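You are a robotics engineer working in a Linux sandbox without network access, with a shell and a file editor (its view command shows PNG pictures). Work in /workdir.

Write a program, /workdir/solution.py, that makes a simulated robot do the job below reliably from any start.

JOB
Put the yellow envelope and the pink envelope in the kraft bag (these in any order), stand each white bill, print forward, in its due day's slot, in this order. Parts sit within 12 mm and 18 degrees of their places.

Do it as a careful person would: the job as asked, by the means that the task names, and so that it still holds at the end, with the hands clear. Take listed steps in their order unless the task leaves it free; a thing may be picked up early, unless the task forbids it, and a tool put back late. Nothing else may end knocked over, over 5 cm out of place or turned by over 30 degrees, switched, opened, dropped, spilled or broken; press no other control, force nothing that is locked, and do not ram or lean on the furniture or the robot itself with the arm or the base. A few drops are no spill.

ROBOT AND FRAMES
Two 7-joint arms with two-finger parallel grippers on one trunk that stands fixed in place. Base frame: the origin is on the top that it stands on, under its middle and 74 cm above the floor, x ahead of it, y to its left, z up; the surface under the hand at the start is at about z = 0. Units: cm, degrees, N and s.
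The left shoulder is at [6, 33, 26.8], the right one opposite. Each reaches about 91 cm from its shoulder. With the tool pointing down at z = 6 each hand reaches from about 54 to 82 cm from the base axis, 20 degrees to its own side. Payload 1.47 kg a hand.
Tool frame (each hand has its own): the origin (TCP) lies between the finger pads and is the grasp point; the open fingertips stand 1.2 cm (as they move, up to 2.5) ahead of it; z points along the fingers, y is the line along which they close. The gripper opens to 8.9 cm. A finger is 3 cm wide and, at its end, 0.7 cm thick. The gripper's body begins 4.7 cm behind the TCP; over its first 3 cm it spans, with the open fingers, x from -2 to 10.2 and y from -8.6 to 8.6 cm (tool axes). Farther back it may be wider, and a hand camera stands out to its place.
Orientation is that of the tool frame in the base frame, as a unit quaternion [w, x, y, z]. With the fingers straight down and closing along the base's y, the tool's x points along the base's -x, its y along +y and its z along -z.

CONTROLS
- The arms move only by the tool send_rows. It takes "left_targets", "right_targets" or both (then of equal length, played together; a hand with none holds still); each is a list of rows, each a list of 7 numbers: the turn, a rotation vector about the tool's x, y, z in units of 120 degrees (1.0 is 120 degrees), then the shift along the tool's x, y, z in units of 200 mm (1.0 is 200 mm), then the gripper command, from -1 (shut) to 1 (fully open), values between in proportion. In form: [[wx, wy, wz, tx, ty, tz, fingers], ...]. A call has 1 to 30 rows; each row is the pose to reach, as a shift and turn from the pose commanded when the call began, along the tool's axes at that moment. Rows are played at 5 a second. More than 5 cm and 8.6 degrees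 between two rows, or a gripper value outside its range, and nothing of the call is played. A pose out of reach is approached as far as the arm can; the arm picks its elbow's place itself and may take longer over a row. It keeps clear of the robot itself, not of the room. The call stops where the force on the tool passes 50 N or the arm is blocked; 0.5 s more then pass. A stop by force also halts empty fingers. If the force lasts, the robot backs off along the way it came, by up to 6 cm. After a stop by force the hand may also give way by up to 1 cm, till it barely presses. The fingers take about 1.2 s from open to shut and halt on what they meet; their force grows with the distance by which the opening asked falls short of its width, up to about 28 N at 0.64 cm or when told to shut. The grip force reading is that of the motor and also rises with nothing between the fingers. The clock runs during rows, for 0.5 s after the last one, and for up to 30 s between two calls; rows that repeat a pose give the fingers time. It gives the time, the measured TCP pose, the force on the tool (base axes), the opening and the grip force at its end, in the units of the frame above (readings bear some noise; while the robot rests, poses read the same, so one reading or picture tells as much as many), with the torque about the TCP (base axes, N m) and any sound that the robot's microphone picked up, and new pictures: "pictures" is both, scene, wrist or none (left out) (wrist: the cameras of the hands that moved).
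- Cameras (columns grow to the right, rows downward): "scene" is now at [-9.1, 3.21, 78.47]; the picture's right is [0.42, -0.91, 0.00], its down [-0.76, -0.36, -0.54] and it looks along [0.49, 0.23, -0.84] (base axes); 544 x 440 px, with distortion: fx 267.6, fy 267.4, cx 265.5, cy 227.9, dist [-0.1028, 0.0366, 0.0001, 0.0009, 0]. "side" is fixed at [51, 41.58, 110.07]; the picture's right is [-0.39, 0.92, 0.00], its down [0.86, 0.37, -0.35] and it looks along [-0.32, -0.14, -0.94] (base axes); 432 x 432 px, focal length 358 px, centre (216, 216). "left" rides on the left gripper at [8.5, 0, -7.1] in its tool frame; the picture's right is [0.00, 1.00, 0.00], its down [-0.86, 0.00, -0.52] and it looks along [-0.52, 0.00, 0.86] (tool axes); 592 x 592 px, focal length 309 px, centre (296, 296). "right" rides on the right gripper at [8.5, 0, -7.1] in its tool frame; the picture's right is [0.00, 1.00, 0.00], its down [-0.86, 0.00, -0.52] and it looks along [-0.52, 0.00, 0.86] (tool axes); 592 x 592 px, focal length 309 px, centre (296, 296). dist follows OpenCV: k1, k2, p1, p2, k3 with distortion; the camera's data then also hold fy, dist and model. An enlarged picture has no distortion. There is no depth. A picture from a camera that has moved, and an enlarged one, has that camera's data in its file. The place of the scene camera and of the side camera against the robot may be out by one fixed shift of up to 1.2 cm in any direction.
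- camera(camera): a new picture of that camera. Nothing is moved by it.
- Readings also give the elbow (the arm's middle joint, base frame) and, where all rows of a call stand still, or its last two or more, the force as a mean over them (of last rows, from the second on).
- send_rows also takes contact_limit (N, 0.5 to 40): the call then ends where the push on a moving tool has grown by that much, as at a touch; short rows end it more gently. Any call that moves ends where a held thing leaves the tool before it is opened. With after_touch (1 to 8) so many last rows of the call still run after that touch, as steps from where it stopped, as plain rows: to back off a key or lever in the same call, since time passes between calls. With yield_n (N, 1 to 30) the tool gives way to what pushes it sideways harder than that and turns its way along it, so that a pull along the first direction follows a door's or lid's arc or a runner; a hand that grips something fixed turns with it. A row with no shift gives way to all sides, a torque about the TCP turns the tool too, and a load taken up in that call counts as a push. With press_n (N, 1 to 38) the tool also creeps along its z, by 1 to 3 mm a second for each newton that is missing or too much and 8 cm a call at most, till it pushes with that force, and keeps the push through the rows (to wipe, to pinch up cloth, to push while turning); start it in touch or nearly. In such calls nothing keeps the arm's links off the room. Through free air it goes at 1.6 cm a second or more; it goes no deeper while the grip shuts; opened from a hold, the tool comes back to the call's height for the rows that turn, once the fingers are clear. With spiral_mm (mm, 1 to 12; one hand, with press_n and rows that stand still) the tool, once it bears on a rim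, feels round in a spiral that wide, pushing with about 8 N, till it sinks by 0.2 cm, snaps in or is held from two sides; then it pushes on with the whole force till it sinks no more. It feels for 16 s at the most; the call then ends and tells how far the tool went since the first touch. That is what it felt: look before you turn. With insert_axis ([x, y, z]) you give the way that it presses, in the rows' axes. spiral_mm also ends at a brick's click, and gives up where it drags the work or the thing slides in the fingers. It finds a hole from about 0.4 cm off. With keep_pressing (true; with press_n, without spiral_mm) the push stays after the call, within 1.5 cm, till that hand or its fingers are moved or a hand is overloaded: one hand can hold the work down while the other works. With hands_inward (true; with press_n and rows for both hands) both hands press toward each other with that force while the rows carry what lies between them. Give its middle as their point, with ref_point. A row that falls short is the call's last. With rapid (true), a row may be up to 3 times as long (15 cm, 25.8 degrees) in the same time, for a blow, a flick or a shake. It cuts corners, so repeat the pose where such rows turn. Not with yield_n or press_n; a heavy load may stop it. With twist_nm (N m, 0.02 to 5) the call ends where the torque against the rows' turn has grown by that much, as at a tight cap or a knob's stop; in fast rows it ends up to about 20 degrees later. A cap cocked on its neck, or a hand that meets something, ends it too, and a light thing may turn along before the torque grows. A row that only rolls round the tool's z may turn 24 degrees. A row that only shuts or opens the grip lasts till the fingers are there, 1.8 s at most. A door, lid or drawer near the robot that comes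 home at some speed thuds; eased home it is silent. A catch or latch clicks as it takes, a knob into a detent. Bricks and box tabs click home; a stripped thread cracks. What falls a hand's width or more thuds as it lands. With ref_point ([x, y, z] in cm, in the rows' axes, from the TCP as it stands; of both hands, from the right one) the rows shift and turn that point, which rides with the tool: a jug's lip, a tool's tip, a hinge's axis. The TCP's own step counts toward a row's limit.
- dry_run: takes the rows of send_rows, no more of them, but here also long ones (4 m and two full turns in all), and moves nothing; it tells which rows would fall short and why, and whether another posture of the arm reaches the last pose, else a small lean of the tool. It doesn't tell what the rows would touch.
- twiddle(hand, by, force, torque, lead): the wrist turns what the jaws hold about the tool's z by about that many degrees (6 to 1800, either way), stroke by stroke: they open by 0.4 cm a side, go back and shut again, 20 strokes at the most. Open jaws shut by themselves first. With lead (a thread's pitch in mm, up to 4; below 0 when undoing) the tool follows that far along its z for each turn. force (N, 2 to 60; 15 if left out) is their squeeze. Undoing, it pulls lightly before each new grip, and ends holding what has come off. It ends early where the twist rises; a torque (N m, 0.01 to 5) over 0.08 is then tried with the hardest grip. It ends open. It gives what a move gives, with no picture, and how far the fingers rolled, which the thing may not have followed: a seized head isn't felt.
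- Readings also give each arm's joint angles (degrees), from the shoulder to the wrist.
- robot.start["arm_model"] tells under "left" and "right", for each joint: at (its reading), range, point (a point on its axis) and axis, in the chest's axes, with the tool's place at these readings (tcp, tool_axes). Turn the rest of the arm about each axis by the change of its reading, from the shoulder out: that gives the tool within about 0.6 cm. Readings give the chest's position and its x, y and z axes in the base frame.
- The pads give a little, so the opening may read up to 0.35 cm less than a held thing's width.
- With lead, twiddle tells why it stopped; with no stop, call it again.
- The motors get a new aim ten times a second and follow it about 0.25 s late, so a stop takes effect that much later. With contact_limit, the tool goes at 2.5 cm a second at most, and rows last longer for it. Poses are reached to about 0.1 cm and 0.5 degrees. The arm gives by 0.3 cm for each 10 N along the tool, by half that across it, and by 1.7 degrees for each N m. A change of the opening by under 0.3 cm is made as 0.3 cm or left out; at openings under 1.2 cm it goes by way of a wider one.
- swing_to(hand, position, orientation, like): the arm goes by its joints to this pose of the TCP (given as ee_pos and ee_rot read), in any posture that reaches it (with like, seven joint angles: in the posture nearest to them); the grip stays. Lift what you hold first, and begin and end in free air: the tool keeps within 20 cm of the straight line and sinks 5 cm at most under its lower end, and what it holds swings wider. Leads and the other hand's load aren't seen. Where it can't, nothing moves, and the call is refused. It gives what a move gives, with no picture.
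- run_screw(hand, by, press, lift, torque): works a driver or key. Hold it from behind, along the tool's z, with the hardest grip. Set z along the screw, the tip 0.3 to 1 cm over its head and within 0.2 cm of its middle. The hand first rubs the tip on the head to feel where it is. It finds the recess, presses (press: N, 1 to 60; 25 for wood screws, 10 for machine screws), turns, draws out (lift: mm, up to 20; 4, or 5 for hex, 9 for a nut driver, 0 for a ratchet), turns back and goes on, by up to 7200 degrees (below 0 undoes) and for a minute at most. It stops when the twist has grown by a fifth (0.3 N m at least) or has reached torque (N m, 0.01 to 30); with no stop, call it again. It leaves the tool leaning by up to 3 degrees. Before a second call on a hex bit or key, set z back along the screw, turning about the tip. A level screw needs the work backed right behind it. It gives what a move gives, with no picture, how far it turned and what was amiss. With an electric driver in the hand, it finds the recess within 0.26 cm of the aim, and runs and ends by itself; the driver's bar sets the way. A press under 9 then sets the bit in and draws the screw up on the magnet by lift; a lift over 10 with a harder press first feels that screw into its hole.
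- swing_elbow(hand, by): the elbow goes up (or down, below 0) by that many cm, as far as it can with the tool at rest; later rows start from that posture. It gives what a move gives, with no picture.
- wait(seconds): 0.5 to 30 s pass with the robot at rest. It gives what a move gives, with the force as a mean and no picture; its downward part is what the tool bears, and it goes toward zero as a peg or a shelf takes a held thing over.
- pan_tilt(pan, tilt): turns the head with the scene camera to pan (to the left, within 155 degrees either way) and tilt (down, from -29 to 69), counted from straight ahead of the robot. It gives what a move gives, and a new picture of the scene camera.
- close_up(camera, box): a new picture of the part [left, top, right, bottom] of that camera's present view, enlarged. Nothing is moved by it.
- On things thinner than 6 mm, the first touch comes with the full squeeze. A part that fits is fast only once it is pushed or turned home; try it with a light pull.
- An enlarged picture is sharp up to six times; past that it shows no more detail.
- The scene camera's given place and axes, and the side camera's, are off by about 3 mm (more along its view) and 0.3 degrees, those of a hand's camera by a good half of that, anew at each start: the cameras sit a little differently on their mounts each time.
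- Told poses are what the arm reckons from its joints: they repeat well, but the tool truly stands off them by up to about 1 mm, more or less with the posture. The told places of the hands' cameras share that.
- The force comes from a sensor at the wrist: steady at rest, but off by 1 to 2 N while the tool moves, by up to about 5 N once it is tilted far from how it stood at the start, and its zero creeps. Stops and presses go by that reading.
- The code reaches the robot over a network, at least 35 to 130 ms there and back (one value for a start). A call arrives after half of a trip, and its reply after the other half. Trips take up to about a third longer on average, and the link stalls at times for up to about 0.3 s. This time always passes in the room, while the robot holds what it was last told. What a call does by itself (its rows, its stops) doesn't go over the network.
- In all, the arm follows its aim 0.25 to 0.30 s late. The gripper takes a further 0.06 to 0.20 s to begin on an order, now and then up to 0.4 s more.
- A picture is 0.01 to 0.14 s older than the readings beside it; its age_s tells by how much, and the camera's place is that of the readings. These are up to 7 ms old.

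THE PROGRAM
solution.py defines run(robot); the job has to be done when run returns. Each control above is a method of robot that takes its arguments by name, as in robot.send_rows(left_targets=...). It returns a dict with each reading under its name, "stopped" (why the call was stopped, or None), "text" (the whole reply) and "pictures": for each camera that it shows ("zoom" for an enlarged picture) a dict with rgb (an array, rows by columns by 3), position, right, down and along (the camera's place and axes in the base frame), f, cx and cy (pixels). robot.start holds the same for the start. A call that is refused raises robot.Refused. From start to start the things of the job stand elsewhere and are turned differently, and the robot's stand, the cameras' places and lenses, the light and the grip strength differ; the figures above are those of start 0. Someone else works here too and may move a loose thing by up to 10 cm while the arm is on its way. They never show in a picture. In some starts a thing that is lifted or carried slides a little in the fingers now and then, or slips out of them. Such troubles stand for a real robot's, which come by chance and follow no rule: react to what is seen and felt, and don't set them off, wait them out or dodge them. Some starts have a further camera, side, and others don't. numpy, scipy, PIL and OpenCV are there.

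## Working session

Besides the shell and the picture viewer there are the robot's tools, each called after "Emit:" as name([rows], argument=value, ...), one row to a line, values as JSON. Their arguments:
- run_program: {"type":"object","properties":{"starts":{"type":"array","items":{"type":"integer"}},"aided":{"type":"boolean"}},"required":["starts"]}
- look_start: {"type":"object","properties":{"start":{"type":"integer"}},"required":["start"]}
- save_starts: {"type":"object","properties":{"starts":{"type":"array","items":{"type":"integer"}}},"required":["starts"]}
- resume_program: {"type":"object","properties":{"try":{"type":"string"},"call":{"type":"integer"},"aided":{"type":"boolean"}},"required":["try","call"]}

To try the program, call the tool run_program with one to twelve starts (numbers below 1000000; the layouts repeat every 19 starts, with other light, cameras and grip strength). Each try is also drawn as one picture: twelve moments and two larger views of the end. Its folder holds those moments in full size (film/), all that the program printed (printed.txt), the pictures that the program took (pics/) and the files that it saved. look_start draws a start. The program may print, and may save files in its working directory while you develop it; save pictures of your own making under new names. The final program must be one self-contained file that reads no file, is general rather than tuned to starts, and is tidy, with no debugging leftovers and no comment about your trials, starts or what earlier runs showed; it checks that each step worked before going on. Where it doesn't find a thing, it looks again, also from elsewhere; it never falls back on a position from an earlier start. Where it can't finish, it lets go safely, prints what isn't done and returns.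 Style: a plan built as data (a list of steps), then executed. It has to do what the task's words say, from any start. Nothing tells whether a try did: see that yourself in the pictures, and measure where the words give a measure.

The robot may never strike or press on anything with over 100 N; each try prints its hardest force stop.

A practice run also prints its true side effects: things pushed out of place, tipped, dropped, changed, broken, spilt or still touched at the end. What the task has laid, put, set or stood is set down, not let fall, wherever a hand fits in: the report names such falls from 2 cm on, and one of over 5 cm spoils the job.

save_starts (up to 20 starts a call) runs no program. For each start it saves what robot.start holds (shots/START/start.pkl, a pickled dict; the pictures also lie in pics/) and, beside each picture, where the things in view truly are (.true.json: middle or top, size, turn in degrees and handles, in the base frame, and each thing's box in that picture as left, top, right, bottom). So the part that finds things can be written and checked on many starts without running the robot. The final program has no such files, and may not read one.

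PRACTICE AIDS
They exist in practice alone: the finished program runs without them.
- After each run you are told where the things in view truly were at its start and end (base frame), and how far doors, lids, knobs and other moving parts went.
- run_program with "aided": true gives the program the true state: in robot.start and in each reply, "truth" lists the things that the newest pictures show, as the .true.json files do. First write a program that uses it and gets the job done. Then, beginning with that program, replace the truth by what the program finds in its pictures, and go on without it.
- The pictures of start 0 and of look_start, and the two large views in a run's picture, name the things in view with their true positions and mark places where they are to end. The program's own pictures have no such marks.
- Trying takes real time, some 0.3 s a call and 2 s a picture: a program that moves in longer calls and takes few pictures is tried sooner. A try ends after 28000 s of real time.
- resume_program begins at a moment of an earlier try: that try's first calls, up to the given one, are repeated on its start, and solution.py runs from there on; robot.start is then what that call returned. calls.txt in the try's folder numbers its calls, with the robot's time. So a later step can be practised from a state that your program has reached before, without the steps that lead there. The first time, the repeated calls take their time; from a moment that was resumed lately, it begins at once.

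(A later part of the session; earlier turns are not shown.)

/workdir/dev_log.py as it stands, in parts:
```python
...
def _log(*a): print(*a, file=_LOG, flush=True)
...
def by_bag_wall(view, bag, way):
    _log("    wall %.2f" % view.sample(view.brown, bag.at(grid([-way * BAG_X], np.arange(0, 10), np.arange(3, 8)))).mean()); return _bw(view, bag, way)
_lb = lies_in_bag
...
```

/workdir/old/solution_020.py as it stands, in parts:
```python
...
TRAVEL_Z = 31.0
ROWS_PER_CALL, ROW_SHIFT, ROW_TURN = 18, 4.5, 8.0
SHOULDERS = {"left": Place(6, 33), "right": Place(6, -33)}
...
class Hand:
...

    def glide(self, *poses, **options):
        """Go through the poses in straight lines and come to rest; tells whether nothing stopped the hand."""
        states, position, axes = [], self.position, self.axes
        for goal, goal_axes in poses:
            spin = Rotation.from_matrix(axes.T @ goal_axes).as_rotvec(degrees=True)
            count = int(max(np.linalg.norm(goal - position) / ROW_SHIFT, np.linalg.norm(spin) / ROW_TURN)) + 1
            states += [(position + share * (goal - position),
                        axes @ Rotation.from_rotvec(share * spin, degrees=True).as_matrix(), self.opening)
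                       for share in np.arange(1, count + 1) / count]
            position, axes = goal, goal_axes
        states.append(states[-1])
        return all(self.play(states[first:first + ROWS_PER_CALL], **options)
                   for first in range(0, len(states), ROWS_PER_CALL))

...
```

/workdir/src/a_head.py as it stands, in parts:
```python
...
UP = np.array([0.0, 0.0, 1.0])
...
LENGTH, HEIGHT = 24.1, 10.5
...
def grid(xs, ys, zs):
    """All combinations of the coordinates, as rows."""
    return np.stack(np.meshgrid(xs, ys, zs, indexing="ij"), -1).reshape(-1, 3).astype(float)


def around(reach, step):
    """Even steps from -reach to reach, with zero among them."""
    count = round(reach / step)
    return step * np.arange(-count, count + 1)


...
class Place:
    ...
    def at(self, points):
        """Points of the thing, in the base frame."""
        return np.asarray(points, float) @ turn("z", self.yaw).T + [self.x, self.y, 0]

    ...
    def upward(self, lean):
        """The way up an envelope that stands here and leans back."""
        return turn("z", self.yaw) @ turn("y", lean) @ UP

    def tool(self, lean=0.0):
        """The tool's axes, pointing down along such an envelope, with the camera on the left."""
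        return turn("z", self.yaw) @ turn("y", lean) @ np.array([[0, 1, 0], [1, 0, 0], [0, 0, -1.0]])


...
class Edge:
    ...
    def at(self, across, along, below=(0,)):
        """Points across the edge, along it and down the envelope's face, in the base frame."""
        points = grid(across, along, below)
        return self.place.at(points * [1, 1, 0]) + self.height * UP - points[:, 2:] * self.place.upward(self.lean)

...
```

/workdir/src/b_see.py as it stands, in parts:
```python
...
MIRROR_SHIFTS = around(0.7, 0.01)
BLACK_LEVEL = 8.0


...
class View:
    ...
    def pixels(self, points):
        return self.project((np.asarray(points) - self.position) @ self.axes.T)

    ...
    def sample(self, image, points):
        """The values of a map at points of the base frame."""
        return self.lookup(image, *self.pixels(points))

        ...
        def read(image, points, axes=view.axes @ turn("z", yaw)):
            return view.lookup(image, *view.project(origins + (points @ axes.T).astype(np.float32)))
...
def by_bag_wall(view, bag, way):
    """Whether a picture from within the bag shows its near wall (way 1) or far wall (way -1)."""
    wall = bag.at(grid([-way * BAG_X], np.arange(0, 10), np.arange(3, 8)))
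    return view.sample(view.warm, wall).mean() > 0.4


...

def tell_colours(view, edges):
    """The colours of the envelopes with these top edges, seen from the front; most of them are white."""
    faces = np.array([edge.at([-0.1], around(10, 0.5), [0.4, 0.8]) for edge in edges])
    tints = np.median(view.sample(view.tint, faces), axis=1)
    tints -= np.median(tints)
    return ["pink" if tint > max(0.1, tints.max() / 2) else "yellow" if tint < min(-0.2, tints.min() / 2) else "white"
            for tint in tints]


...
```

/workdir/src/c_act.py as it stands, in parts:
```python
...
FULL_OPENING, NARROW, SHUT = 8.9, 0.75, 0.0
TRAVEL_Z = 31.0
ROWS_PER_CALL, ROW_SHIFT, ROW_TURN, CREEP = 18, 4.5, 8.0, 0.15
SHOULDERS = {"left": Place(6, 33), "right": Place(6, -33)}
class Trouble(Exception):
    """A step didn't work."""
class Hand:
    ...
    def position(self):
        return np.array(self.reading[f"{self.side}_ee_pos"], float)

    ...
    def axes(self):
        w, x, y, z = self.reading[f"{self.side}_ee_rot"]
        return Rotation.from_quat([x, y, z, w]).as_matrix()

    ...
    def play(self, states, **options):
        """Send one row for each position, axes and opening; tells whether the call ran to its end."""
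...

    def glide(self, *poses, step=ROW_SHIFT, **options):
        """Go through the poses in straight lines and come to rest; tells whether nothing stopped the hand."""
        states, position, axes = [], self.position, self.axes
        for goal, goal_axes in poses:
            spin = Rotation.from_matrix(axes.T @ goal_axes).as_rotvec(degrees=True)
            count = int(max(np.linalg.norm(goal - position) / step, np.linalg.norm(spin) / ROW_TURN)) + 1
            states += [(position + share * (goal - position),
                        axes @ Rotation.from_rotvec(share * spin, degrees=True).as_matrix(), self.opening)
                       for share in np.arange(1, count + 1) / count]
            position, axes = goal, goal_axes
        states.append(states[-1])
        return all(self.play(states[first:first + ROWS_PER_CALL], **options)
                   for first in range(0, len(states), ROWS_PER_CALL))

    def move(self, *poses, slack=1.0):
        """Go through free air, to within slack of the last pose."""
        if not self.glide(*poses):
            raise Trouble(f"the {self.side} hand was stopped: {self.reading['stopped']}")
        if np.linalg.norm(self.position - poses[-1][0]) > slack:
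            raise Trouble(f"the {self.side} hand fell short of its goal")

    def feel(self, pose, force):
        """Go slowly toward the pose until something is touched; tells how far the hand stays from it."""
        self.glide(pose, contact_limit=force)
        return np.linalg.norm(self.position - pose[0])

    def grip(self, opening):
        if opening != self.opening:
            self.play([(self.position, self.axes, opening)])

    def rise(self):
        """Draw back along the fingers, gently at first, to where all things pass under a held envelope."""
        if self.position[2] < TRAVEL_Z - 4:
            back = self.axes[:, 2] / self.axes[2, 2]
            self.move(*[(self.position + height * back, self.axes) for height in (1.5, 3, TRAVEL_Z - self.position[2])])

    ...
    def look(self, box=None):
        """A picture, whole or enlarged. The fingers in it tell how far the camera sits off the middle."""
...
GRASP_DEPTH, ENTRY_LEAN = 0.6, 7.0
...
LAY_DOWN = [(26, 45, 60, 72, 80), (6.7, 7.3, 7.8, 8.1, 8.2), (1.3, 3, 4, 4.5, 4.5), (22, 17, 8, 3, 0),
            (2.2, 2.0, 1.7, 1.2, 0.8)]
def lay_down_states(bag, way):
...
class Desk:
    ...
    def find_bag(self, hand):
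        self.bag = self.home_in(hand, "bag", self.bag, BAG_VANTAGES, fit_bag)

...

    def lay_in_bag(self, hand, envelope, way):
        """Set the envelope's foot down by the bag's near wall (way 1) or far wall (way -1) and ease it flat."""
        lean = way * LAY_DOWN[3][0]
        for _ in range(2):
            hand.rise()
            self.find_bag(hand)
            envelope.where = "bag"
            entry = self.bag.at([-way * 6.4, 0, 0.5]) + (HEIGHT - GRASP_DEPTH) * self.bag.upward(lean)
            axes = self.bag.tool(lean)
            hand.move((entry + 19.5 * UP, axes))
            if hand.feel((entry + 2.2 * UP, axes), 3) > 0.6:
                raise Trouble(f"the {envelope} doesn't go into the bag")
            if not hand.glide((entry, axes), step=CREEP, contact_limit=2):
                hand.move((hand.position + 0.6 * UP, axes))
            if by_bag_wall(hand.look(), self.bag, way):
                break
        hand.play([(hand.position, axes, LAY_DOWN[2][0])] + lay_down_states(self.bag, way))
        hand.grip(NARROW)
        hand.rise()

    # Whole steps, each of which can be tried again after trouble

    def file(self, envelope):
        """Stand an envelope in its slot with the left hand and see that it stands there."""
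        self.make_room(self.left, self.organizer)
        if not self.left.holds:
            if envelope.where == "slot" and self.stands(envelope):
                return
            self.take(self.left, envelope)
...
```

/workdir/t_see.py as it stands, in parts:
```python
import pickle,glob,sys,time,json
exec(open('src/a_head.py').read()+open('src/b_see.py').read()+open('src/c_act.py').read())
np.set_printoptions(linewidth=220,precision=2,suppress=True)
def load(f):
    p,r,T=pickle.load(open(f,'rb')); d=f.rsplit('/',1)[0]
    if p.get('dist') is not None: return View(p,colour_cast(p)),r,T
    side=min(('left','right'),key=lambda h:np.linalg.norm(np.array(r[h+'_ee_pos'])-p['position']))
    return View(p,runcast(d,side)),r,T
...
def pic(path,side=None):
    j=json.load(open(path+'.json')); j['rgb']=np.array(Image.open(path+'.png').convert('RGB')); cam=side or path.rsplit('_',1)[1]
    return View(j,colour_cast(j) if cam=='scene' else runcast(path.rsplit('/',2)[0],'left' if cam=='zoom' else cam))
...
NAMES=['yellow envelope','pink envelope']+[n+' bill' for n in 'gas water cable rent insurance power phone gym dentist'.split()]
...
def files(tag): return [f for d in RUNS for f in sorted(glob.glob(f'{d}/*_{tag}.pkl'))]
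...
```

```bash
cd /workdir; python3 - <<'E'
s=open('src/b_see.py').read()
s=s.replace('''def tell_colours(view, edges):''','''def depth_held(view, position, axes):
    """How far below its top edge an envelope is held, by where that edge vanishes between the dark pads."""
    across, depths = around(0.2, 0.05), np.arange(-1.8, 1.8, 0.02)
    line = view.sample(view.light, position + grid([PAD_SIDE], across, -depths) @ axes.T).reshape(len(across), -1).max(0)
    return depths[np.gradient(gaussian_filter1d(line, 4)).argmin()]


def tell_colours(view, edges):''')
s=s.replace('''BLACK_LEVEL = 8.0
''','''BLACK_LEVEL, PAD_SIDE = 8.0, 1.35
''')
open('src/b_see.py','w').write(s)
E
cat > t20.py <<'E'
from t_see import *
E=[]
for f in [f for t in ('held_yell','held_pink','bag_yell','bag_pink','held_rent','held_gas ','held_wate') for f in files(t)]:
    v,r,T=load(f); side=min(('left','right'),key=lambda h:np.linalg.norm(np.array(r[h+'_ee_pos'])-v.position))
    p=np.array(r[side+'_ee_pos']); w,x,y,z=r[side+'_ee_rot']; A=Rotation.from_quat([x,y,z,w]).as_matrix()
    n=[n for n in NAMES if n[:4]==f[-8:-4]][0]
    if n not in T: continue
    d=5.25-(np.array(T[n]['centre'])-p)@A[:,2]; m=depth_held(v,p,A); E.append(m-d)
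    if abs(m-d-np.median(E))>.2 or abs(d-.6)>.3: print(f,round(d,2),round(m,2),p)
E=np.array(E); print(len(E),np.median(E),E.std())
for d in sorted(glob.glob('runs/020_*')):
    out=[]
    for f in sorted(glob.glob(d+'/pics/*_right.png')+glob.glob(d+'/pics/*_left.png'))[2:]:
        v=pic(f[:-4])
        if v.position[2]<18:
            A=v.axes.T@np.array([[0,1,0],[-.8549,0,-.5188],[-.5188,0,.8549]]); p=v.position-A@[8.5,0,-7.1]
            out.append(round(depth_held(v,p,A),2))
    print(d,out)
E
python3 t20.py
```

```text
runs/008_start0/011_held_yell.pkl -12.3 -1.04 [ 36.01 -23.99  41.95]
runs/008_start0/016_held_yell.pkl 0.01 -0.5 [37.9  -7.58 33.94]
runs/008_start16/011_held_yell.pkl -12.15 0.88 [ 36.   -23.98  41.99]
runs/008_start16/016_held_yell.pkl -0.11 -0.24 [31.95 29.93 34.02]
runs/008_start5/011_held_yell.pkl -0.15 1.36 [21.92  2.99 29.66]
runs/008_start5/016_held_yell.pkl 0.42 0.9 [32.11 29.92 34.04]
runs/008_start6/011_held_yell.pkl -0.51 -1.7 [21.77 -2.07 29.82]
runs/012_start20/012_held_yell.pkl -12.07 1.26 [ 36.01 -23.97  41.96]
runs/012_start20/017_held_yell.pkl 0.02 -1.46 [ 42.87 -19.47  40.03]
runs/012_start21/012_held_yell.pkl 0.1 -0.94 [26.81 12.97 29.81]
runs/012_start21/017_held_yell.pkl 0.01 0.66 [ 37.74 -14.43  40.04]
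runs/012_start22/012_held_yell.pkl -12.77 -0.44 [ 35.94 -24.04  41.97]
runs/012_start22/017_held_yell.pkl -0.07 -1.16 [ 42.91 -19.45  40.12]
runs/012_start23/012_held_yell.pkl -12.27 0.86 [ 35.98 -23.95  41.99]
runs/012_start23/017_held_yell.pkl 0.02 1.64 [ 42.8  -19.53  39.93]
runs/012_start26/012_held_yell.pkl -12.13 -0.4 [ 35.96 -23.98  41.94]
runs/012_start26/017_held_yell.pkl 0.08 0.22 [ 42.93 -19.39  40.07]
runs/012_start27/012_held_yell.pkl -0.37 -1.42 [21.86  2.96 29.77]
runs/012_start27/017_held_yell.pkl -0.49 0.72 [ 32.79 -24.46  40.04]
runs/012_start28/012_held_yell.pkl -0.07 0.9 [26.8   2.93 29.87]
runs/012_start28/017_held_yell.pkl 0.08 0.88 [ 37.79 -24.66  39.87]
runs/012_start29/012_held_yell.pkl -12.13 1.02 [ 36.01 -24.02  41.98]
runs/012_start29/017_held_yell.pkl 5.66 0.46 [32.12 30.   33.96]
runs/012_start31/012_held_yell.pkl -12.12 1.62 [ 36.   -24.01  42.04]
runs/012_start31/017_held_yell.pkl 0.03 1.04 [42.95 -9.52 39.82]
runs/012_start32/012_held_yell.pkl -0.0 0.3 [26.78 -2.02 29.92]
runs/012_start32/017_held_yell.pkl 5.55 1.7 [32.09 29.96 34.02]
runs/012_start33/012_held_yell.pkl -12.23 1.46 [ 35.96 -24.03  41.99]
runs/012_start33/017_held_yell.pkl 0.08 1.04 [ 42.78 -19.52  39.87]
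runs/012_start34/012_held_yell.pkl -12.14 -1.68 [ 35.98 -24.01  41.98]
runs/012_start34/017_held_yell.pkl -0.1 1.42 [42.8   0.45 39.85]
runs/008_start0/021_held_pink.pkl 0.06 -0.42 [26.67 22.93 29.75]
runs/008_start0/026_held_pink.pkl -0.03 -0.64 [36.64 -7.3  33.98]
runs/008_start16/021_held_pink.pkl 0.02 -1.2 [31.87 -2.09 29.9 ]
runs/008_start16/026_held_pink.pkl 0.07 -0.1 [31.9  29.98 33.98]
runs/008_start5/021_held_pink.pkl 0.03 0.04 [21.86  3.03 29.78]
runs/008_start5/026_held_pink.pkl -0.05 -0.34 [ 31.08 -27.77  34.  ]
runs/008_start6/021_held_pink.pkl 0.01 -1.34 [21.8  -2.09 29.91]
runs/008_start6/026_held_pink.pkl 0.41 0.5 [31.93 29.96 34.08]
runs/012_start20/022_held_pink.pkl -0.06 -0.9 [31.82  8.04 29.67]
runs/012_start20/027_held_pink.pkl -0.04 1.08 [ 41.89 -19.59  39.99]
runs/012_start21/022_held_pink.pkl 0.07 -0.88 [26.73 13.02 29.84]
runs/012_start21/027_held_pink.pkl 0.03 -1.54 [ 36.96 -14.53  40.02]
runs/012_start22/022_held_pink.pkl -0.01 0.36 [31.79  7.9  29.93]
runs/012_start22/027_held_pink.pkl 0.01 1.0 [ 42.   -19.75  39.94]
runs/012_start23/022_held_pink.pkl -0.03 -1.16 [31.87  7.91 29.85]
runs/012_start23/027_held_pink.pkl -0.55 0.88 [ 40.84 -19.63  40.  ]
runs/012_start26/022_held_pink.pkl -0.09 -1.34 [31.92  7.96 29.8 ]
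runs/012_start26/027_held_pink.pkl 0.04 0.16 [ 41.92 -19.58  39.91]
runs/012_start27/022_held_pink.pkl -0.05 -1.7 [21.77  2.95 29.76]
runs/012_start27/027_held_pink.pkl 0.09 0.8 [ 31.85 -24.6   40.06]
runs/012_start28/022_held_pink.pkl -0.56 -1.52 [26.71  2.94 29.77]
runs/012_start28/027_held_pink.pkl -0.03 -0.02 [ 36.97 -24.55  39.98]
runs/012_start29/022_held_pink.pkl -0.31 0.6 [31.9  -1.96 29.92]
runs/012_start29/027_held_pink.pkl 6.04 0.34 [32.   30.02 34.04]
runs/012_start31/022_held_pink.pkl 0.02 0.7 [31.79 17.94 29.9 ]
runs/012_start31/027_held_pink.pkl -0.09 0.98 [42.02 -9.54 39.94]
runs/012_start32/022_held_pink.pkl -0.68 0.22 [26.94 -2.06 29.88]
runs/012_start32/027_held_pink.pkl -0.59 -0.12 [ 36.49 -29.8   40.04]
runs/012_start33/022_held_pink.pkl -0.04 -0.7 [31.77  8.   29.66]
runs/012_start33/027_held_pink.pkl -0.03 0.48 [ 42.03 -19.55  40.08]
runs/012_start34/022_held_pink.pkl -6.14 0.82 [ 35.89 -24.    35.84]
runs/012_start34/027_held_pink.pkl -0.12 -0.08 [41.99  0.5  39.97]
runs/008_start0/015_bag_yell.pkl 0.01 -0.08 [37.9  -7.58 33.94]
runs/008_start16/015_bag_yell.pkl -0.07 0.0 [ 42.73 -32.57  34.02]
runs/008_start5/015_bag_yell.pkl -0.03 1.26 [ 32.79 -27.5   34.08]
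runs/008_start6/015_bag_yell.pkl 0.04 0.18 [ 32.77 -32.51  34.01]
runs/012_start20/016_bag_yell.pkl 0.02 -0.12 [ 42.87 -19.47  40.03]
runs/012_start21/016_bag_yell.pkl 0.01 0.2 [ 37.74 -14.43  40.04]
runs/012_start22/016_bag_yell.pkl -0.07 -0.02 [ 42.91 -19.45  40.12]
runs/012_start23/016_bag_yell.pkl 0.02 1.66 [ 42.8  -19.53  39.93]
runs/012_start26/016_bag_yell.pkl 0.08 0.26 [ 42.93 -19.39  40.07]
runs/012_start27/016_bag_yell.pkl -0.49 -0.8 [ 32.79 -24.46  40.04]
runs/012_start28/016_bag_yell.pkl 0.08 0.4 [ 37.79 -24.66  39.87]
runs/012_start29/016_bag_yell.pkl -0.57 -0.26 [ 42.76 -29.57  40.02]
runs/012_start31/016_bag_yell.pkl 0.03 -0.08 [42.95 -9.52 39.82]
runs/012_start32/016_bag_yell.pkl -0.66 -0.66 [ 37.78 -29.51  40.01]
runs/012_start33/016_bag_yell.pkl 0.08 0.12 [ 42.78 -19.52  39.87]
runs/012_start34/016_bag_yell.pkl -0.1 -0.22 [42.8   0.45 39.85]
runs/008_start0/025_bag_pink.pkl -0.03 -0.06 [36.64 -7.3  33.98]
runs/008_start16/025_bag_pink.pkl 0.01 0.06 [ 41.   -32.52  34.04]
runs/008_start5/025_bag_pink.pkl -0.05 1.32 [ 31.08 -27.77  34.  ]
runs/008_start6/025_bag_pink.pkl 0.07 0.18 [ 31.66 -32.4   33.98]
runs/012_start20/026_bag_pink.pkl -0.04 -0.18 [ 41.89 -19.59  39.99]
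runs/012_start21/026_bag_pink.pkl 0.03 0.24 [ 36.96 -14.53  40.02]
runs/012_start22/026_bag_pink.pkl 0.01 0.1 [ 42.   -19.75  39.94]
runs/012_start23/026_bag_pink.pkl -0.55 1.62 [ 40.84 -19.63  40.  ]
runs/012_start26/026_bag_pink.pkl 0.04 0.18 [ 41.92 -19.58  39.91]
runs/012_start27/026_bag_pink.pkl 0.09 -0.2 [ 31.85 -24.6   40.06]
runs/012_start28/026_bag_pink.pkl -0.03 0.38 [ 36.97 -24.55  39.98]
runs/012_start29/026_bag_pink.pkl -0.01 0.28 [ 41.02 -29.39  40.06]
runs/012_start31/026_bag_pink.pkl -0.09 -0.28 [42.02 -9.54 39.94]
runs/012_start32/026_bag_pink.pkl -0.49 -0.56 [ 36.49 -29.8   40.04]
runs/012_start33/026_bag_pink.pkl -0.03 0.08 [ 42.03 -19.55  40.08]
runs/012_start34/026_bag_pink.pkl -0.12 -0.18 [41.99  0.5  39.97]
runs/008_start0/030_held_rent.pkl -0.02 -1.14 [24.59 23.   29.72]
runs/008_start16/030_held_rent.pkl 0.05 -0.64 [29.4  -2.03 29.87]
runs/008_start5/030_held_rent.pkl -0.04 0.92 [19.56  2.98 29.75]
runs/008_start6/030_held_rent.pkl 0.04 1.66 [19.22 -1.9  29.87]
runs/012_start20/031_held_rent.pkl 0.06 -0.7 [29.68  7.94 29.66]
runs/012_start21/031_held_rent.pkl 0.05 -1.14 [24.44 13.02 29.77]
runs/012_start22/031_held_rent.pkl -0.37 -0.18 [29.39  8.   29.69]
runs/012_start23/031_held_rent.pkl -0.06 -1.54 [29.58  7.91 29.68]
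runs/012_start26/031_held_rent.pkl -0.03 -1.68 [29.48  7.99 29.74]
runs/012_start27/031_held_rent.pkl 0.07 0.42 [19.56  2.97 29.64]
runs/012_start28/031_held_rent.pkl -0.03 -1.48 [24.52  2.91 29.84]
runs/012_start29/031_held_rent.pkl 0.04 -0.54 [29.65 -2.05 29.77]
runs/012_start31/031_held_rent.pkl -0.02 -1.44 [29.61 17.99 29.83]
runs/012_start32/031_held_rent.pkl -0.14 -0.04 [24.63 -2.1  29.75]
runs/012_start33/031_held_rent.pkl 0.0 -0.98 [29.34  8.04 29.71]
runs/012_start34/031_held_rent.pkl -6.15 -0.64 [ 36.1  -24.    36.15]
runs/008_start0/056_held_gas .pkl -6.24 0.28 [ 36.05 -23.96  35.89]
runs/008_start16/056_held_gas .pkl -0.06 -0.64 [43.65 -2.07 29.77]
runs/008_start5/056_held_gas .pkl -0.03 0.2 [33.5   2.97 29.73]
runs/008_start6/056_held_gas .pkl -0.01 0.82 [33.48 -2.02 29.83]
runs/012_start20/057_held_gas .pkl -6.28 -0.8 [ 35.99 -25.01  35.99]
runs/012_start21/057_held_gas .pkl -6.05 -0.02 [ 35.95 -24.    35.95]
runs/012_start22/057_held_gas .pkl -6.48 1.28 [ 36.05 -25.03  35.94]
runs/012_start23/057_held_gas .pkl -6.19 -0.86 [ 35.99 -25.09  36.02]
runs/012_start26/057_held_gas .pkl -5.87 1.66 [ 36.   -24.99  35.93]
runs/012_start27/057_held_gas .pkl -10.04 1.28 [ 31.95 -24.61  39.99]
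runs/012_start28/057_held_gas .pkl -10.16 1.2 [ 36.99 -24.41  39.99]
runs/012_start29/057_held_gas .pkl -10.13 0.44 [ 40.85 -29.46  39.93]
runs/012_start31/057_held_gas .pkl -6.19 -0.6 [ 36.04 -23.96  36.01]
runs/012_start32/057_held_gas .pkl -10.19 0.98 [ 36.61 -29.85  40.02]
runs/012_start33/057_held_gas .pkl -6.21 1.6 [ 35.98 -25.03  35.94]
runs/012_start34/057_held_gas .pkl -6.15 1.34 [ 36.1  -24.    36.15]
runs/008_start0/038_held_wate.pkl 0.07 -0.42 [29.18 23.02 29.75]
runs/008_start16/038_held_wate.pkl -0.03 -1.58 [34.12 -2.1  29.86]
runs/008_start5/038_held_wate.pkl -0.02 -1.58 [24.16  2.94 29.73]
runs/008_start6/038_held_wate.pkl -0.03 -1.42 [24.18 -2.06 29.84]
runs/012_start20/039_held_wate.pkl -0.02 -0.46 [34.26  7.94 29.94]
runs/012_start21/039_held_wate.pkl -0.02 -0.46 [29.17 13.01 29.94]
runs/012_start22/039_held_wate.pkl -0.36 0.2 [34.17  8.01 29.97]
runs/012_start23/039_held_wate.pkl 0.0 -0.94 [34.05  7.9  29.92]
runs/012_start26/039_held_wate.pkl -0.07 0.58 [34.3   7.97 29.77]
runs/012_start27/039_held_wate.pkl 0.03 1.14 [24.04  2.97 29.58]
runs/012_start28/039_held_wate.pkl 0.01 -1.14 [29.27  2.99 29.81]
runs/012_start29/039_held_wate.pkl -0.05 0.8 [34.21 -2.07 29.86]
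runs/012_start31/039_held_wate.pkl -6.33 -0.3 [ 36.04 -23.96  36.01]
runs/012_start32/039_held_wate.pkl -0.05 0.02 [29.07 -1.87 29.77]
runs/012_start33/039_held_wate.pkl -0.74 -0.38 [34.25  7.87 29.74]
runs/012_start34/039_held_wate.pkl -6.25 0.6 [ 36.1  -24.    36.15]
144 0.1601877842300301 4.101600032729247
runs/020_start39 [np.float64(0.56), np.float64(0.54), np.float64(0.64)]
runs/020_start40 [np.float64(0.56), np.float64(0.56), np.float64(0.5)]
runs/020_start42 [np.float64(0.3), np.float64(0.3), np.float64(1.32)]
runs/020_start43 []
runs/020_start45 [np.float64(0.46), np.float64(0.46), np.float64(0.52)]
runs/020_start47 [np.float64(0.34), np.float64(0.34), np.float64(0.54)]
runs/020_start48 [np.float64(0.2), np.float64(0.22), np.float64(0.16)]
runs/020_start51 [np.float64(0.14), np.float64(-0.3), np.float64(0.74)]
runs/020_start52 [np.float64(0.42), np.float64(0.4), np.float64(0.54)]
runs/020_start53 [np.float64(0.22), np.float64(0.22), np.float64(-0.8)]
```

```bash
cd /workdir; python3 - <<'E'
s=open('src/b_see.py').read()
s=s.replace('''    across, depths = around(0.2, 0.05), np.arange(-1.8, 1.8, 0.02)
    line = view.sample(view.light, position + grid([PAD_SIDE], across, -depths) @ axes.T).reshape(len(across), -1).max(0)
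    return depths[np.gradient(gaussian_filter1d(line, 4)).argmin()]
''','''    across, depths = around(0.2, 0.05), np.arange(-2.0, 0.9, 0.02)
    patch = view.sample(view.light, position + grid([PAD_SIDE], across, -depths) @ axes.T).reshape(len(across), -1)
    return depths[np.gradient(gaussian_filter1d(patch.max(0), 4)).argmin()]
''')
open('src/b_see.py','w').write(s)
s=open('src/c_act.py').read()
s=s.replace('''ROWS_PER_CALL, ROW_SHIFT, ROW_TURN, CREEP = 18, 4.5, 8.0, 0.15''','''ROWS_PER_CALL, ROW_SHIFT, ROW_TURN = 18, 4.5, 8.0''')
s=s.replace('''    def glide(self, *poses, step=ROW_SHIFT, **options):''','''    def glide(self, *poses, **options):''')
s=s.replace('''np.linalg.norm(goal - position) / step,''','''np.linalg.norm(goal - position) / ROW_SHIFT,''')
a=s.index('    def lay_in_bag'); b=s.index('    # Whole steps')
s=s[:a]+'''    def lay_in_bag(self, hand, envelope, way):
        """Bring the envelope's foot down by the bag's near wall (way 1) or far wall (way -1) and ease it flat.

        The foot stops just short of the floor, since a push on the floor shifts the light bag.
        """
        lean = way * LAY_DOWN[3][0]

        def foot_at(z, depth=GRASP_DEPTH):
            return self.bag.at([-way * 6.4, 0, z]) + (HEIGHT - depth) * self.bag.upward(lean), self.bag.tool(lean)

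        for _ in range(2):
            hand.rise()
            self.find_bag(hand)
            envelope.where = "bag"
            hand.move(foot_at(20))
            if hand.feel(foot_at(3), 3) > 0.6:
                raise Trouble(f"the {envelope} doesn't go into the bag")
            view = hand.look()
            if by_bag_wall(view, self.bag, way):
                break
        depth = min(depth_held(view, hand.position, hand.axes), GRASP_DEPTH)
        if not hand.glide(foot_at(0.5, depth), contact_limit=3):
            hand.move((hand.position + 0.6 * UP, hand.axes))
        hand.play([(hand.position, hand.axes, LAY_DOWN[2][0])] + lay_down_states(self.bag, way))
        hand.grip(NARROW)
        hand.rise()

'''+s[b:]
open('src/c_act.py','w').write(s)
s=open('dev_log.py').read()
s=s.replace('view.sample(view.brown, bag.at(grid([-way','view.sample(view.warm, bag.at(grid([-way')
s+='''_dh = depth_held
def depth_held(*a):
    r = _dh(*a); _log("    depth %.2f" % r); return r
'''
open('dev_log.py','w').write(s)
E
sed -i "s/('held_yell','held_pink','bag_yell','bag_pink','held_rent','held_gas ','held_wate')/('bag_yell','bag_pink')/; s/if abs(m-d-np.median(E))>.2 or abs(d-.6)>.3/if abs(m-d)>.3/" t20.py; python3 t20.py
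cat src/a_head.py src/b_see.py src/c_act.py dev_log.py > solution.py
```

```text
runs/008_start5/015_bag_yell.pkl -0.03 0.8 [ 32.79 -27.5   34.08]
runs/012_start23/016_bag_yell.pkl 0.02 -1.86 [ 42.8  -19.53  39.93]
runs/012_start27/016_bag_yell.pkl -0.49 -0.8 [ 32.79 -24.46  40.04]
runs/012_start28/016_bag_yell.pkl 0.08 0.4 [ 37.79 -24.66  39.87]
runs/012_start29/016_bag_yell.pkl -0.57 -0.26 [ 42.76 -29.57  40.02]
runs/008_start5/025_bag_pink.pkl -0.05 -1.24 [ 31.08 -27.77  34.  ]
runs/012_start23/026_bag_pink.pkl -0.55 -0.92 [ 40.84 -19.63  40.  ]
runs/012_start28/026_bag_pink.pkl -0.03 0.38 [ 36.97 -24.55  39.98]
32 0.04530091908716316 0.45610500438752655
runs/020_start39 [np.float64(0.56), np.float64(0.54), np.float64(0.64)]
runs/020_start40 [np.float64(0.56), np.float64(0.56), np.float64(0.5)]
runs/020_start42 [np.float64(0.3), np.float64(0.3), np.float64(0.44)]
runs/020_start43 []
runs/020_start45 [np.float64(0.46), np.float64(0.46), np.float64(0.52)]
runs/020_start47 [np.float64(0.34), np.float64(0.34), np.float64(0.54)]
runs/020_start48 [np.float64(0.2), np.float64(0.22), np.float64(0.16)]
runs/020_start51 [np.float64(0.14), np.float64(-0.3), np.float64(0.74)]
runs/020_start52 [np.float64(0.42), np.float64(0.4), np.float64(0.54)]
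runs/020_start53 [np.float64(0.22), np.float64(0.22), np.float64(-0.8)]
```

```bash
cd /workdir; cat > t21.py <<'E'
from t_see import *
ims=[]
for f in ['runs/008_start5/015_bag_yell.pkl','runs/008_start5/025_bag_pink.pkl','runs/012_start23/016_bag_yell.pkl','runs/012_start23/026_bag_pink.pkl','runs/012_start28/016_bag_yell.pkl','runs/012_start27/016_bag_yell.pkl']:
    v,r,T=load(f); side=min(('left','right'),key=lambda h:np.linalg.norm(np.array(r[h+'_ee_pos'])-v.position))
    p=np.array(r[side+'_ee_pos']); w,x,y,z=r[side+'_ee_rot']; A=Rotation.from_quat([x,y,z,w]).as_matrix()
    a=cv2.resize(v.picture['rgb'][290:450,266:326],None,fx=5,fy=5,interpolation=cv2.INTER_NEAREST)
    for c,rr in zip(*v.pixels(p+grid([1.35],[-.2,.2],[2,0,-.9])@A.T)): cv2.circle(a,(int((c-266+.5)*5),int((rr-290+.5)*5)),2,(255,0,0),-1)
    ims.append(a)
Image.fromarray(np.hstack(ims)).save('my/m.png')
E
python3 t21.py
```

```text
(no output)
```

View /workdir/my/m.png

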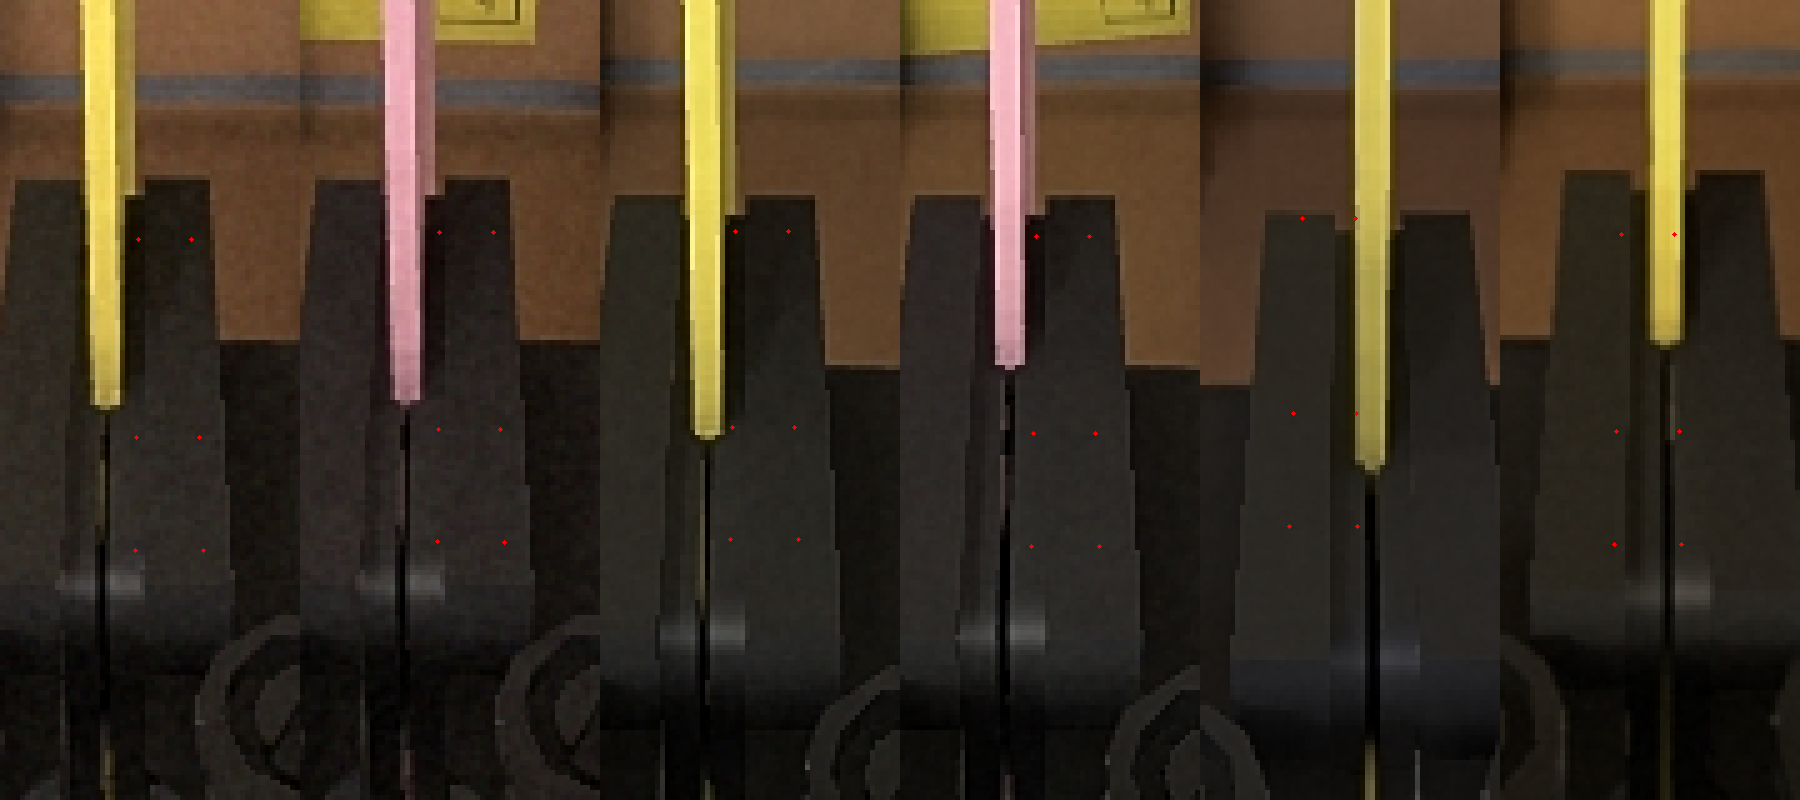

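```bash
cd /workdir; sed -i 's/across, depths = around(0.2, 0.05), np.arange(-2.0, 0.9, 0.02)/across, depths = around(0.4, 0.05), np.arange(-2.0, 0.9, 0.02)/' src/b_see.py; python3 t20.py | head -8; cat src/a_head.py src/b_see.py src/c_act.py dev_log.py > solution.py
```

```text
runs/012_start27/016_bag_yell.pkl -0.49 -0.8 [ 32.79 -24.46  40.04]
runs/012_start28/016_bag_yell.pkl 0.08 0.46 [ 37.79 -24.66  39.87]
runs/012_start29/016_bag_yell.pkl -0.57 -0.26 [ 42.76 -29.57  40.02]
runs/012_start28/026_bag_pink.pkl -0.03 0.4 [ 36.97 -24.55  39.98]
32 0.04530091908716316 0.18208149404179325
runs/020_start39 [np.float64(0.56), np.float64(0.54), np.float64(0.64)]
runs/020_start40 [np.float64(0.56), np.float64(0.56), np.float64(0.5)]
runs/020_start42 [np.float64(0.3), np.float64(0.3), np.float64(0.44)]
```

Emit:
run_program(starts=[43,51,53,9,139,136])

```text
start 43: the program ran to its end; ended at 365 s after 247 calls; force stops 0; side effects: none; picture: runs/026_start43/film.png
truly, at the start (base frame, cm): yellow envelope middle [17.1, 33.3, 6.4], turned -92.0 degrees; kraft bag middle [32.8, -32.5, 6.4]; pink envelope middle [19.3, 33.0, 6.8], turned -92.0 degrees; rent bill middle [28.1, 33.3, 8.4], turned -92.0 degrees; phone bill middle [34.7, 32.8, 9.6], turned -92.0 degrees; water bill middle [23.7, 32.9, 7.6], turned -92.0 degrees; dentist bill middle [39.1, 32.8, 10.4], turned -92.0 degrees; power bill middle [32.5, 32.9, 9.2], turned -92.0 degrees; gym bill middle [36.9, 32.2, 10.0], turned -92.0 degrees; gas bill middle [21.6, 33.5, 7.2], turned -92.0 degrees; insurance bill middle [30.3, 32.5, 8.8], turned -92.0 degrees; cable bill middle [25.9, 32.9, 8.0], turned -92.0 degrees; letter holder middle [27.5, 32.9, 4.9], turned -92.0 degrees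; top panel middle [32.7, -61.5, 6.6], turned -90.0 degrees
truly, at the end (base frame, cm): yellow envelope middle [30.0, -32.5, 0.1], turned -89.0 degrees; kraft bag middle [32.3, -32.6, 6.4]; pink envelope middle [34.5, -32.6, 0.2], turned -89.0 degrees; rent bill middle [16.9, 0.0, 6.4], turned -90.0 degrees; phone bill middle [19.2, -0.2, 6.9], turned -90.0 degrees; water bill middle [21.7, 0.0, 7.4], turned -90.0 degrees; dentist bill middle [24.1, 0.0, 7.9], turned -90.0 degrees; power bill middle [26.5, 0.0, 8.4], turned -90.0 degrees; gym bill middle [28.9, 0.0, 8.9], turned -90.0 degrees; gas bill middle [31.2, -0.1, 9.4], turned -90.0 degrees; insurance bill middle [33.7, 0.0, 9.9], turned -90.0 degrees; cable bill middle [36.0, -0.1, 10.4], turned -90.0 degrees; bill organizer middle [25.8, 0.0, 5.0], turned -90.0 degrees; letter holder middle [27.5, 32.9, 4.9], turned -92.0 degrees
Trying to pass the yellow envelope to the right hand: the fingers met something above the yellow envelope
The mail is sorted.

start 51: the program ran to its end; ended at 372 s after 242 calls; force stops 0; side effects: none; picture: runs/026_start51/film.png
truly, at the start (base frame, cm): yellow envelope middle [32.7, 31.7, 6.4], turned -98.0 degrees; kraft bag middle [37.8, -37.5, 6.4]; pink envelope middle [34.9, 31.2, 6.8], turned -98.0 degrees; rent bill middle [43.7, 30.5, 8.4], turned -98.0 degrees; phone bill middle [50.2, 29.4, 9.6], turned -98.0 degrees; water bill middle [39.2, 30.6, 7.6], turned -98.0 degrees; dentist bill middle [54.6, 29.0, 10.4], turned -98.0 degrees; power bill middle [48.0, 29.7, 9.2], turned -98.0 degrees; gym bill middle [52.3, 28.6, 10.0], turned -98.0 degrees; gas bill middle [37.1, 31.5, 7.2], turned -98.0 degrees; insurance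 bill middle [45.8, 29.6, 8.8], turned -98.0 degrees; cable bill middle [41.4, 30.4, 8.0], turned -98.0 degrees; letter holder middle [43.0, 30.3, 4.9], turned -98.0 degrees; bill organizer middle [30.8, -5.0, 5.0], turned -90.0 degrees
truly, at the end (base frame, cm): yellow envelope middle [37.1, -37.1, 0.1], turned -86.0 degrees; kraft bag middle [39.0, -37.3, 6.4]; pink envelope middle [39.7, -37.3, 0.3], turned -90.0 degrees; rent bill middle [21.9, -5.0, 6.4], turned -90.0 degrees; phone bill middle [24.2, -4.9, 6.9], turned -90.0 degrees; water bill middle [26.6, -5.0, 7.4], turned -90.0 degrees; dentist bill middle [29.1, -4.9, 7.9], turned -90.0 degrees; power bill middle [31.5, -5.0, 8.4], turned -90.0 degrees; gym bill middle [33.8, -5.0, 8.9], turned -90.0 degrees; gas bill middle [36.3, -5.0, 9.4], turned -90.0 degrees; insurance bill middle [38.7, -4.9, 9.9], turned -90.0 degrees; cable bill middle [41.0, -4.8, 10.4], turned -90.0 degrees; bill organizer middle [30.8, -5.0, 5.0], turned -90.0 degrees; letter holder middle [43.1, 30.3, 4.9], turned -98.0 degrees
The mail is sorted.

start 53: the program ran to its end; ended at 313 s after 202 calls; force stops 0; side effects: none; picture: runs/026_start53/film.png
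truly, at the start (base frame, cm): yellow envelope middle [15.1, 59.6, 6.4], turned -94.0 degrees; kraft bag middle [42.8, -7.5, 6.4]; pink envelope middle [17.3, 59.2, 6.8], turned -94.0 degrees; rent bill middle [26.1, 59.2, 8.4], turned -94.0 degrees; phone bill middle [32.7, 58.6, 9.6], turned -94.0 degrees; water bill middle [21.7, 58.9, 7.6], turned -94.0 degrees; dentist bill middle [37.1, 58.4, 10.4], turned -94.0 degrees; power bill middle [30.5, 58.7, 9.2], turned -94.0 degrees; gym bill middle [34.8, 57.9, 10.0], turned -94.0 degrees; gas bill middle [19.5, 59.7, 7.2], turned -94.0 degrees; insurance bill middle [28.2, 58.3, 8.8], turned -94.0 degrees; cable bill middle [23.9, 58.9, 8.0], turned -94.0 degrees; bill organizer middle [35.8, 25.0, 5.0], turned -90.0 degrees; letter holder middle [25.4, 58.9, 4.9], turned -94.0 degrees
truly, at the end (base frame, cm): yellow envelope middle [40.5, -6.9, 0.2], turned -89.0 degrees; kraft bag middle [42.7, -7.4, 6.4]; pink envelope middle [44.7, -7.1, 0.3], turned -88.0 degrees; rent bill middle [26.9, 25.0, 6.4], turned -90.0 degrees; phone bill middle [29.3, 25.1, 6.9], turned -90.0 degrees; water bill middle [31.7, 24.9, 7.4], turned -90.0 degrees; dentist bill middle [34.0, 25.1, 7.9], turned -90.0 degrees; power bill middle [36.4, 25.0, 8.4], turned -90.0 degrees; gym bill middle [38.9, 24.9, 8.9], turned -90.0 degrees; gas bill middle [41.3, 25.0, 9.4], turned -90.0 degrees; insurance bill middle [43.5, 25.1, 9.9], turned -90.0 degrees; cable bill middle [46.0, 24.9, 10.4], turned -90.0 degrees; bill organizer middle [35.8, 25.0, 5.0], turned -90.0 degrees; top panel middle [42.7, -36.5, 6.6], turned -90.0 degrees; short upright middle [28.9, -30.2, 3.6], turned -90.0 degrees; back panel middle [38.1, -36.5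, 3.6], turned -90.0 degrees
The mail is sorted.

start 9: the program ran to its end; ended at 370 s after 242 calls; force stops 0; side effects: none; picture: runs/026_start9/film.png
truly, at the start (base frame, cm): yellow envelope middle [20.7, 33.7, 6.4], turned -83.0 degrees; kraft bag middle [37.8, -32.5, 6.4]; pink envelope middle [22.9, 33.7, 6.8], turned -83.0 degrees; rent bill middle [31.6, 35.4, 8.4], turned -83.0 degrees; phone bill middle [38.1, 36.0, 9.6], turned -83.0 degrees; water bill middle [27.3, 34.3, 7.6], turned -83.0 degrees; dentist bill middle [42.5, 36.6, 10.4], turned -83.0 degrees; power bill middle [36.0, 35.7, 9.2], turned -83.0 degrees; gym bill middle [40.4, 35.7, 10.0], turned -83.0 degrees; gas bill middle [25.0, 34.6, 7.2], turned -83.0 degrees; insurance bill middle [33.8, 34.9, 8.8], turned -83.0 degrees; cable bill middle [29.4, 34.7, 8.0], turned -83.0 degrees; bill organizer middle [30.8, 0.0, 5.0], turned -90.0 degrees; letter holder middle [30.9, 35.0, 4.9], turned -83.0 degrees
truly, at the end (base frame, cm): yellow envelope middle [36.4, -31.8, 0.1], turned -93.0 degrees; kraft bag middle [38.5, -32.3, 6.4]; pink envelope middle [39.4, -32.0, 0.3], turned -90.0 degrees; rent bill middle [21.9, 0.0, 6.4], turned -90.0 degrees; phone bill middle [24.2, -0.1, 6.9], turned -90.0 degrees; water bill middle [26.6, -0.1, 7.4], turned -90.0 degrees; dentist bill middle [29.0, -0.1, 7.9], turned -90.0 degrees; power bill middle [31.4, 0.0, 8.4], turned -90.0 degrees; gym bill middle [33.8, -0.1, 8.9], turned -90.0 degrees; gas bill middle [36.2, -0.1, 9.4], turned -90.0 degrees; insurance bill middle [38.5, 0.1, 9.9], turned -90.0 degrees; cable bill middle [41.0, 0.0, 10.4], turned -90.0 degrees; bill organizer middle [30.8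, 0.0, 5.0], turned -90.0 degrees; letter holder middle [31.2, 35.0, 4.9], turned -83.0 degrees
The mail is sorted.

start 139: the program ran to its end; ended at 384 s after 243 calls; force stops 0; side effects: none; picture: runs/026_start139/film.png
truly, at the start (base frame, cm): yellow envelope middle [26.1, 27.9, 6.4], turned -70.0 degrees; kraft bag middle [32.8, -37.5, 6.4]; pink envelope middle [28.3, 28.3, 6.8], turned -70.0 degrees; rent bill middle [36.4, 31.8, 8.4], turned -70.0 degrees; phone bill middle [42.6, 33.9, 9.6], turned -70.0 degrees; water bill middle [32.4, 29.9, 7.6], turned -70.0 degrees; dentist bill middle [46.7, 35.5, 10.4], turned -70.0 degrees; power bill middle [40.6, 33.1, 9.2], turned -70.0 degrees; gym bill middle [44.9, 34.1, 10.0], turned -70.0 degrees; gas bill middle [30.1, 29.7, 7.2], turned -70.0 degrees; insurance bill middle [38.7, 31.9, 8.8], turned -70.0 degrees; cable bill middle [34.4, 30.7, 8.0], turned -70.0 degrees; bill organizer middle [25.8, -5.0, 5.0], turned -90.0 degrees
truly, at the end (base frame, cm): yellow envelope middle [32.2, -37.2, 0.1], turned -86.0 degrees; kraft bag middle [33.7, -37.3, 6.4]; pink envelope middle [34.6, -37.6, 0.3], turned -91.0 degrees; rent bill middle [16.8, -5.1, 6.4], turned -90.0 degrees; phone bill middle [19.2, -5.1, 6.9], turned -90.0 degrees; water bill middle [21.7, -5.0, 7.4], turned -90.0 degrees; dentist bill middle [24.1, -5.0, 7.9], turned -90.0 degrees; power bill middle [26.4, -5.1, 8.4], turned -90.0 degrees; gym bill middle [28.9, -4.9, 8.9], turned -90.0 degrees; gas bill middle [31.3, -5.0, 9.4], turned -90.0 degrees; insurance bill middle [33.6, -5.0, 9.9], turned -90.0 degrees; cable bill middle [36.1, -4.8, 10.4], turned -90.0 degrees; bill organizer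 middle [25.8, -5.0, 5.0], turned -90.0 degrees; letter holder middle [36.0, 31.3, 4.9], turned -70.0 degrees
The mail is sorted.

start 136: the program ran to its end; ended at 362 s after 240 calls; force stops 0; side effects: none; picture: runs/026_start136/film.png
truly, at the start (base frame, cm): yellow envelope middle [20.3, 36.8, 6.4], turned -92.0 degrees; kraft bag middle [42.8, -27.5, 6.4]; pink envelope middle [22.5, 36.4, 6.8], turned -92.0 degrees; rent bill middle [31.4, 36.8, 8.4], turned -92.0 degrees; phone bill middle [37.9, 36.5, 9.6], turned -92.0 degrees; water bill middle [26.9, 36.4, 7.6], turned -92.0 degrees; dentist bill middle [42.3, 36.5, 10.4], turned -92.0 degrees; power bill middle [35.7, 36.5, 9.2], turned -92.0 degrees; gym bill middle [40.1, 35.9, 10.0], turned -92.0 degrees; gas bill middle [24.8, 37.0, 7.2], turned -92.0 degrees; insurance bill middle [33.5, 36.1, 8.8], turned -92.0 degrees; cable bill middle [29.1, 36.5, 8.0], turned -92.0 degrees; letter holder middle [30.7, 36.5, 4.9], turned -92.0 degrees; bill organizer middle [35.8, 5.0, 5.0], turned -90.0 degrees
truly, at the end (base frame, cm): yellow envelope middle [41.4, -27.5, 0.1], turned -91.0 degrees; kraft bag middle [43.0, -27.5, 6.4]; pink envelope middle [44.9, -27.2, 0.3], turned -91.0 degrees; rent bill middle [26.8, 4.9, 6.4], turned -90.0 degrees; phone bill middle [29.2, 5.0, 6.9], turned -90.0 degrees; water bill middle [31.6, 5.0, 7.4], turned -90.0 degrees; dentist bill middle [34.0, 5.0, 7.9], turned -90.0 degrees; power bill middle [36.4, 5.0, 8.4], turned -90.0 degrees; gym bill middle [38.8, 5.1, 8.9], turned -90.0 degrees; gas bill middle [41.2, 5.0, 9.4], turned -90.0 degrees; insurance bill middle [43.7, 4.9, 9.9], turned -90.0 degrees; cable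 bill middle [46.0, 5.0, 10.4], turned -90.0 degrees; bill organizer middle [35.8, 5.0, 5.0], turned -90.0 degrees; letter holder middle [30.8, 36.5, 4.9], turned -91.0 degrees; short upright middle [28.9, -50.2, 3.6], turned -90.0 degrees
The mail is sorted.
```

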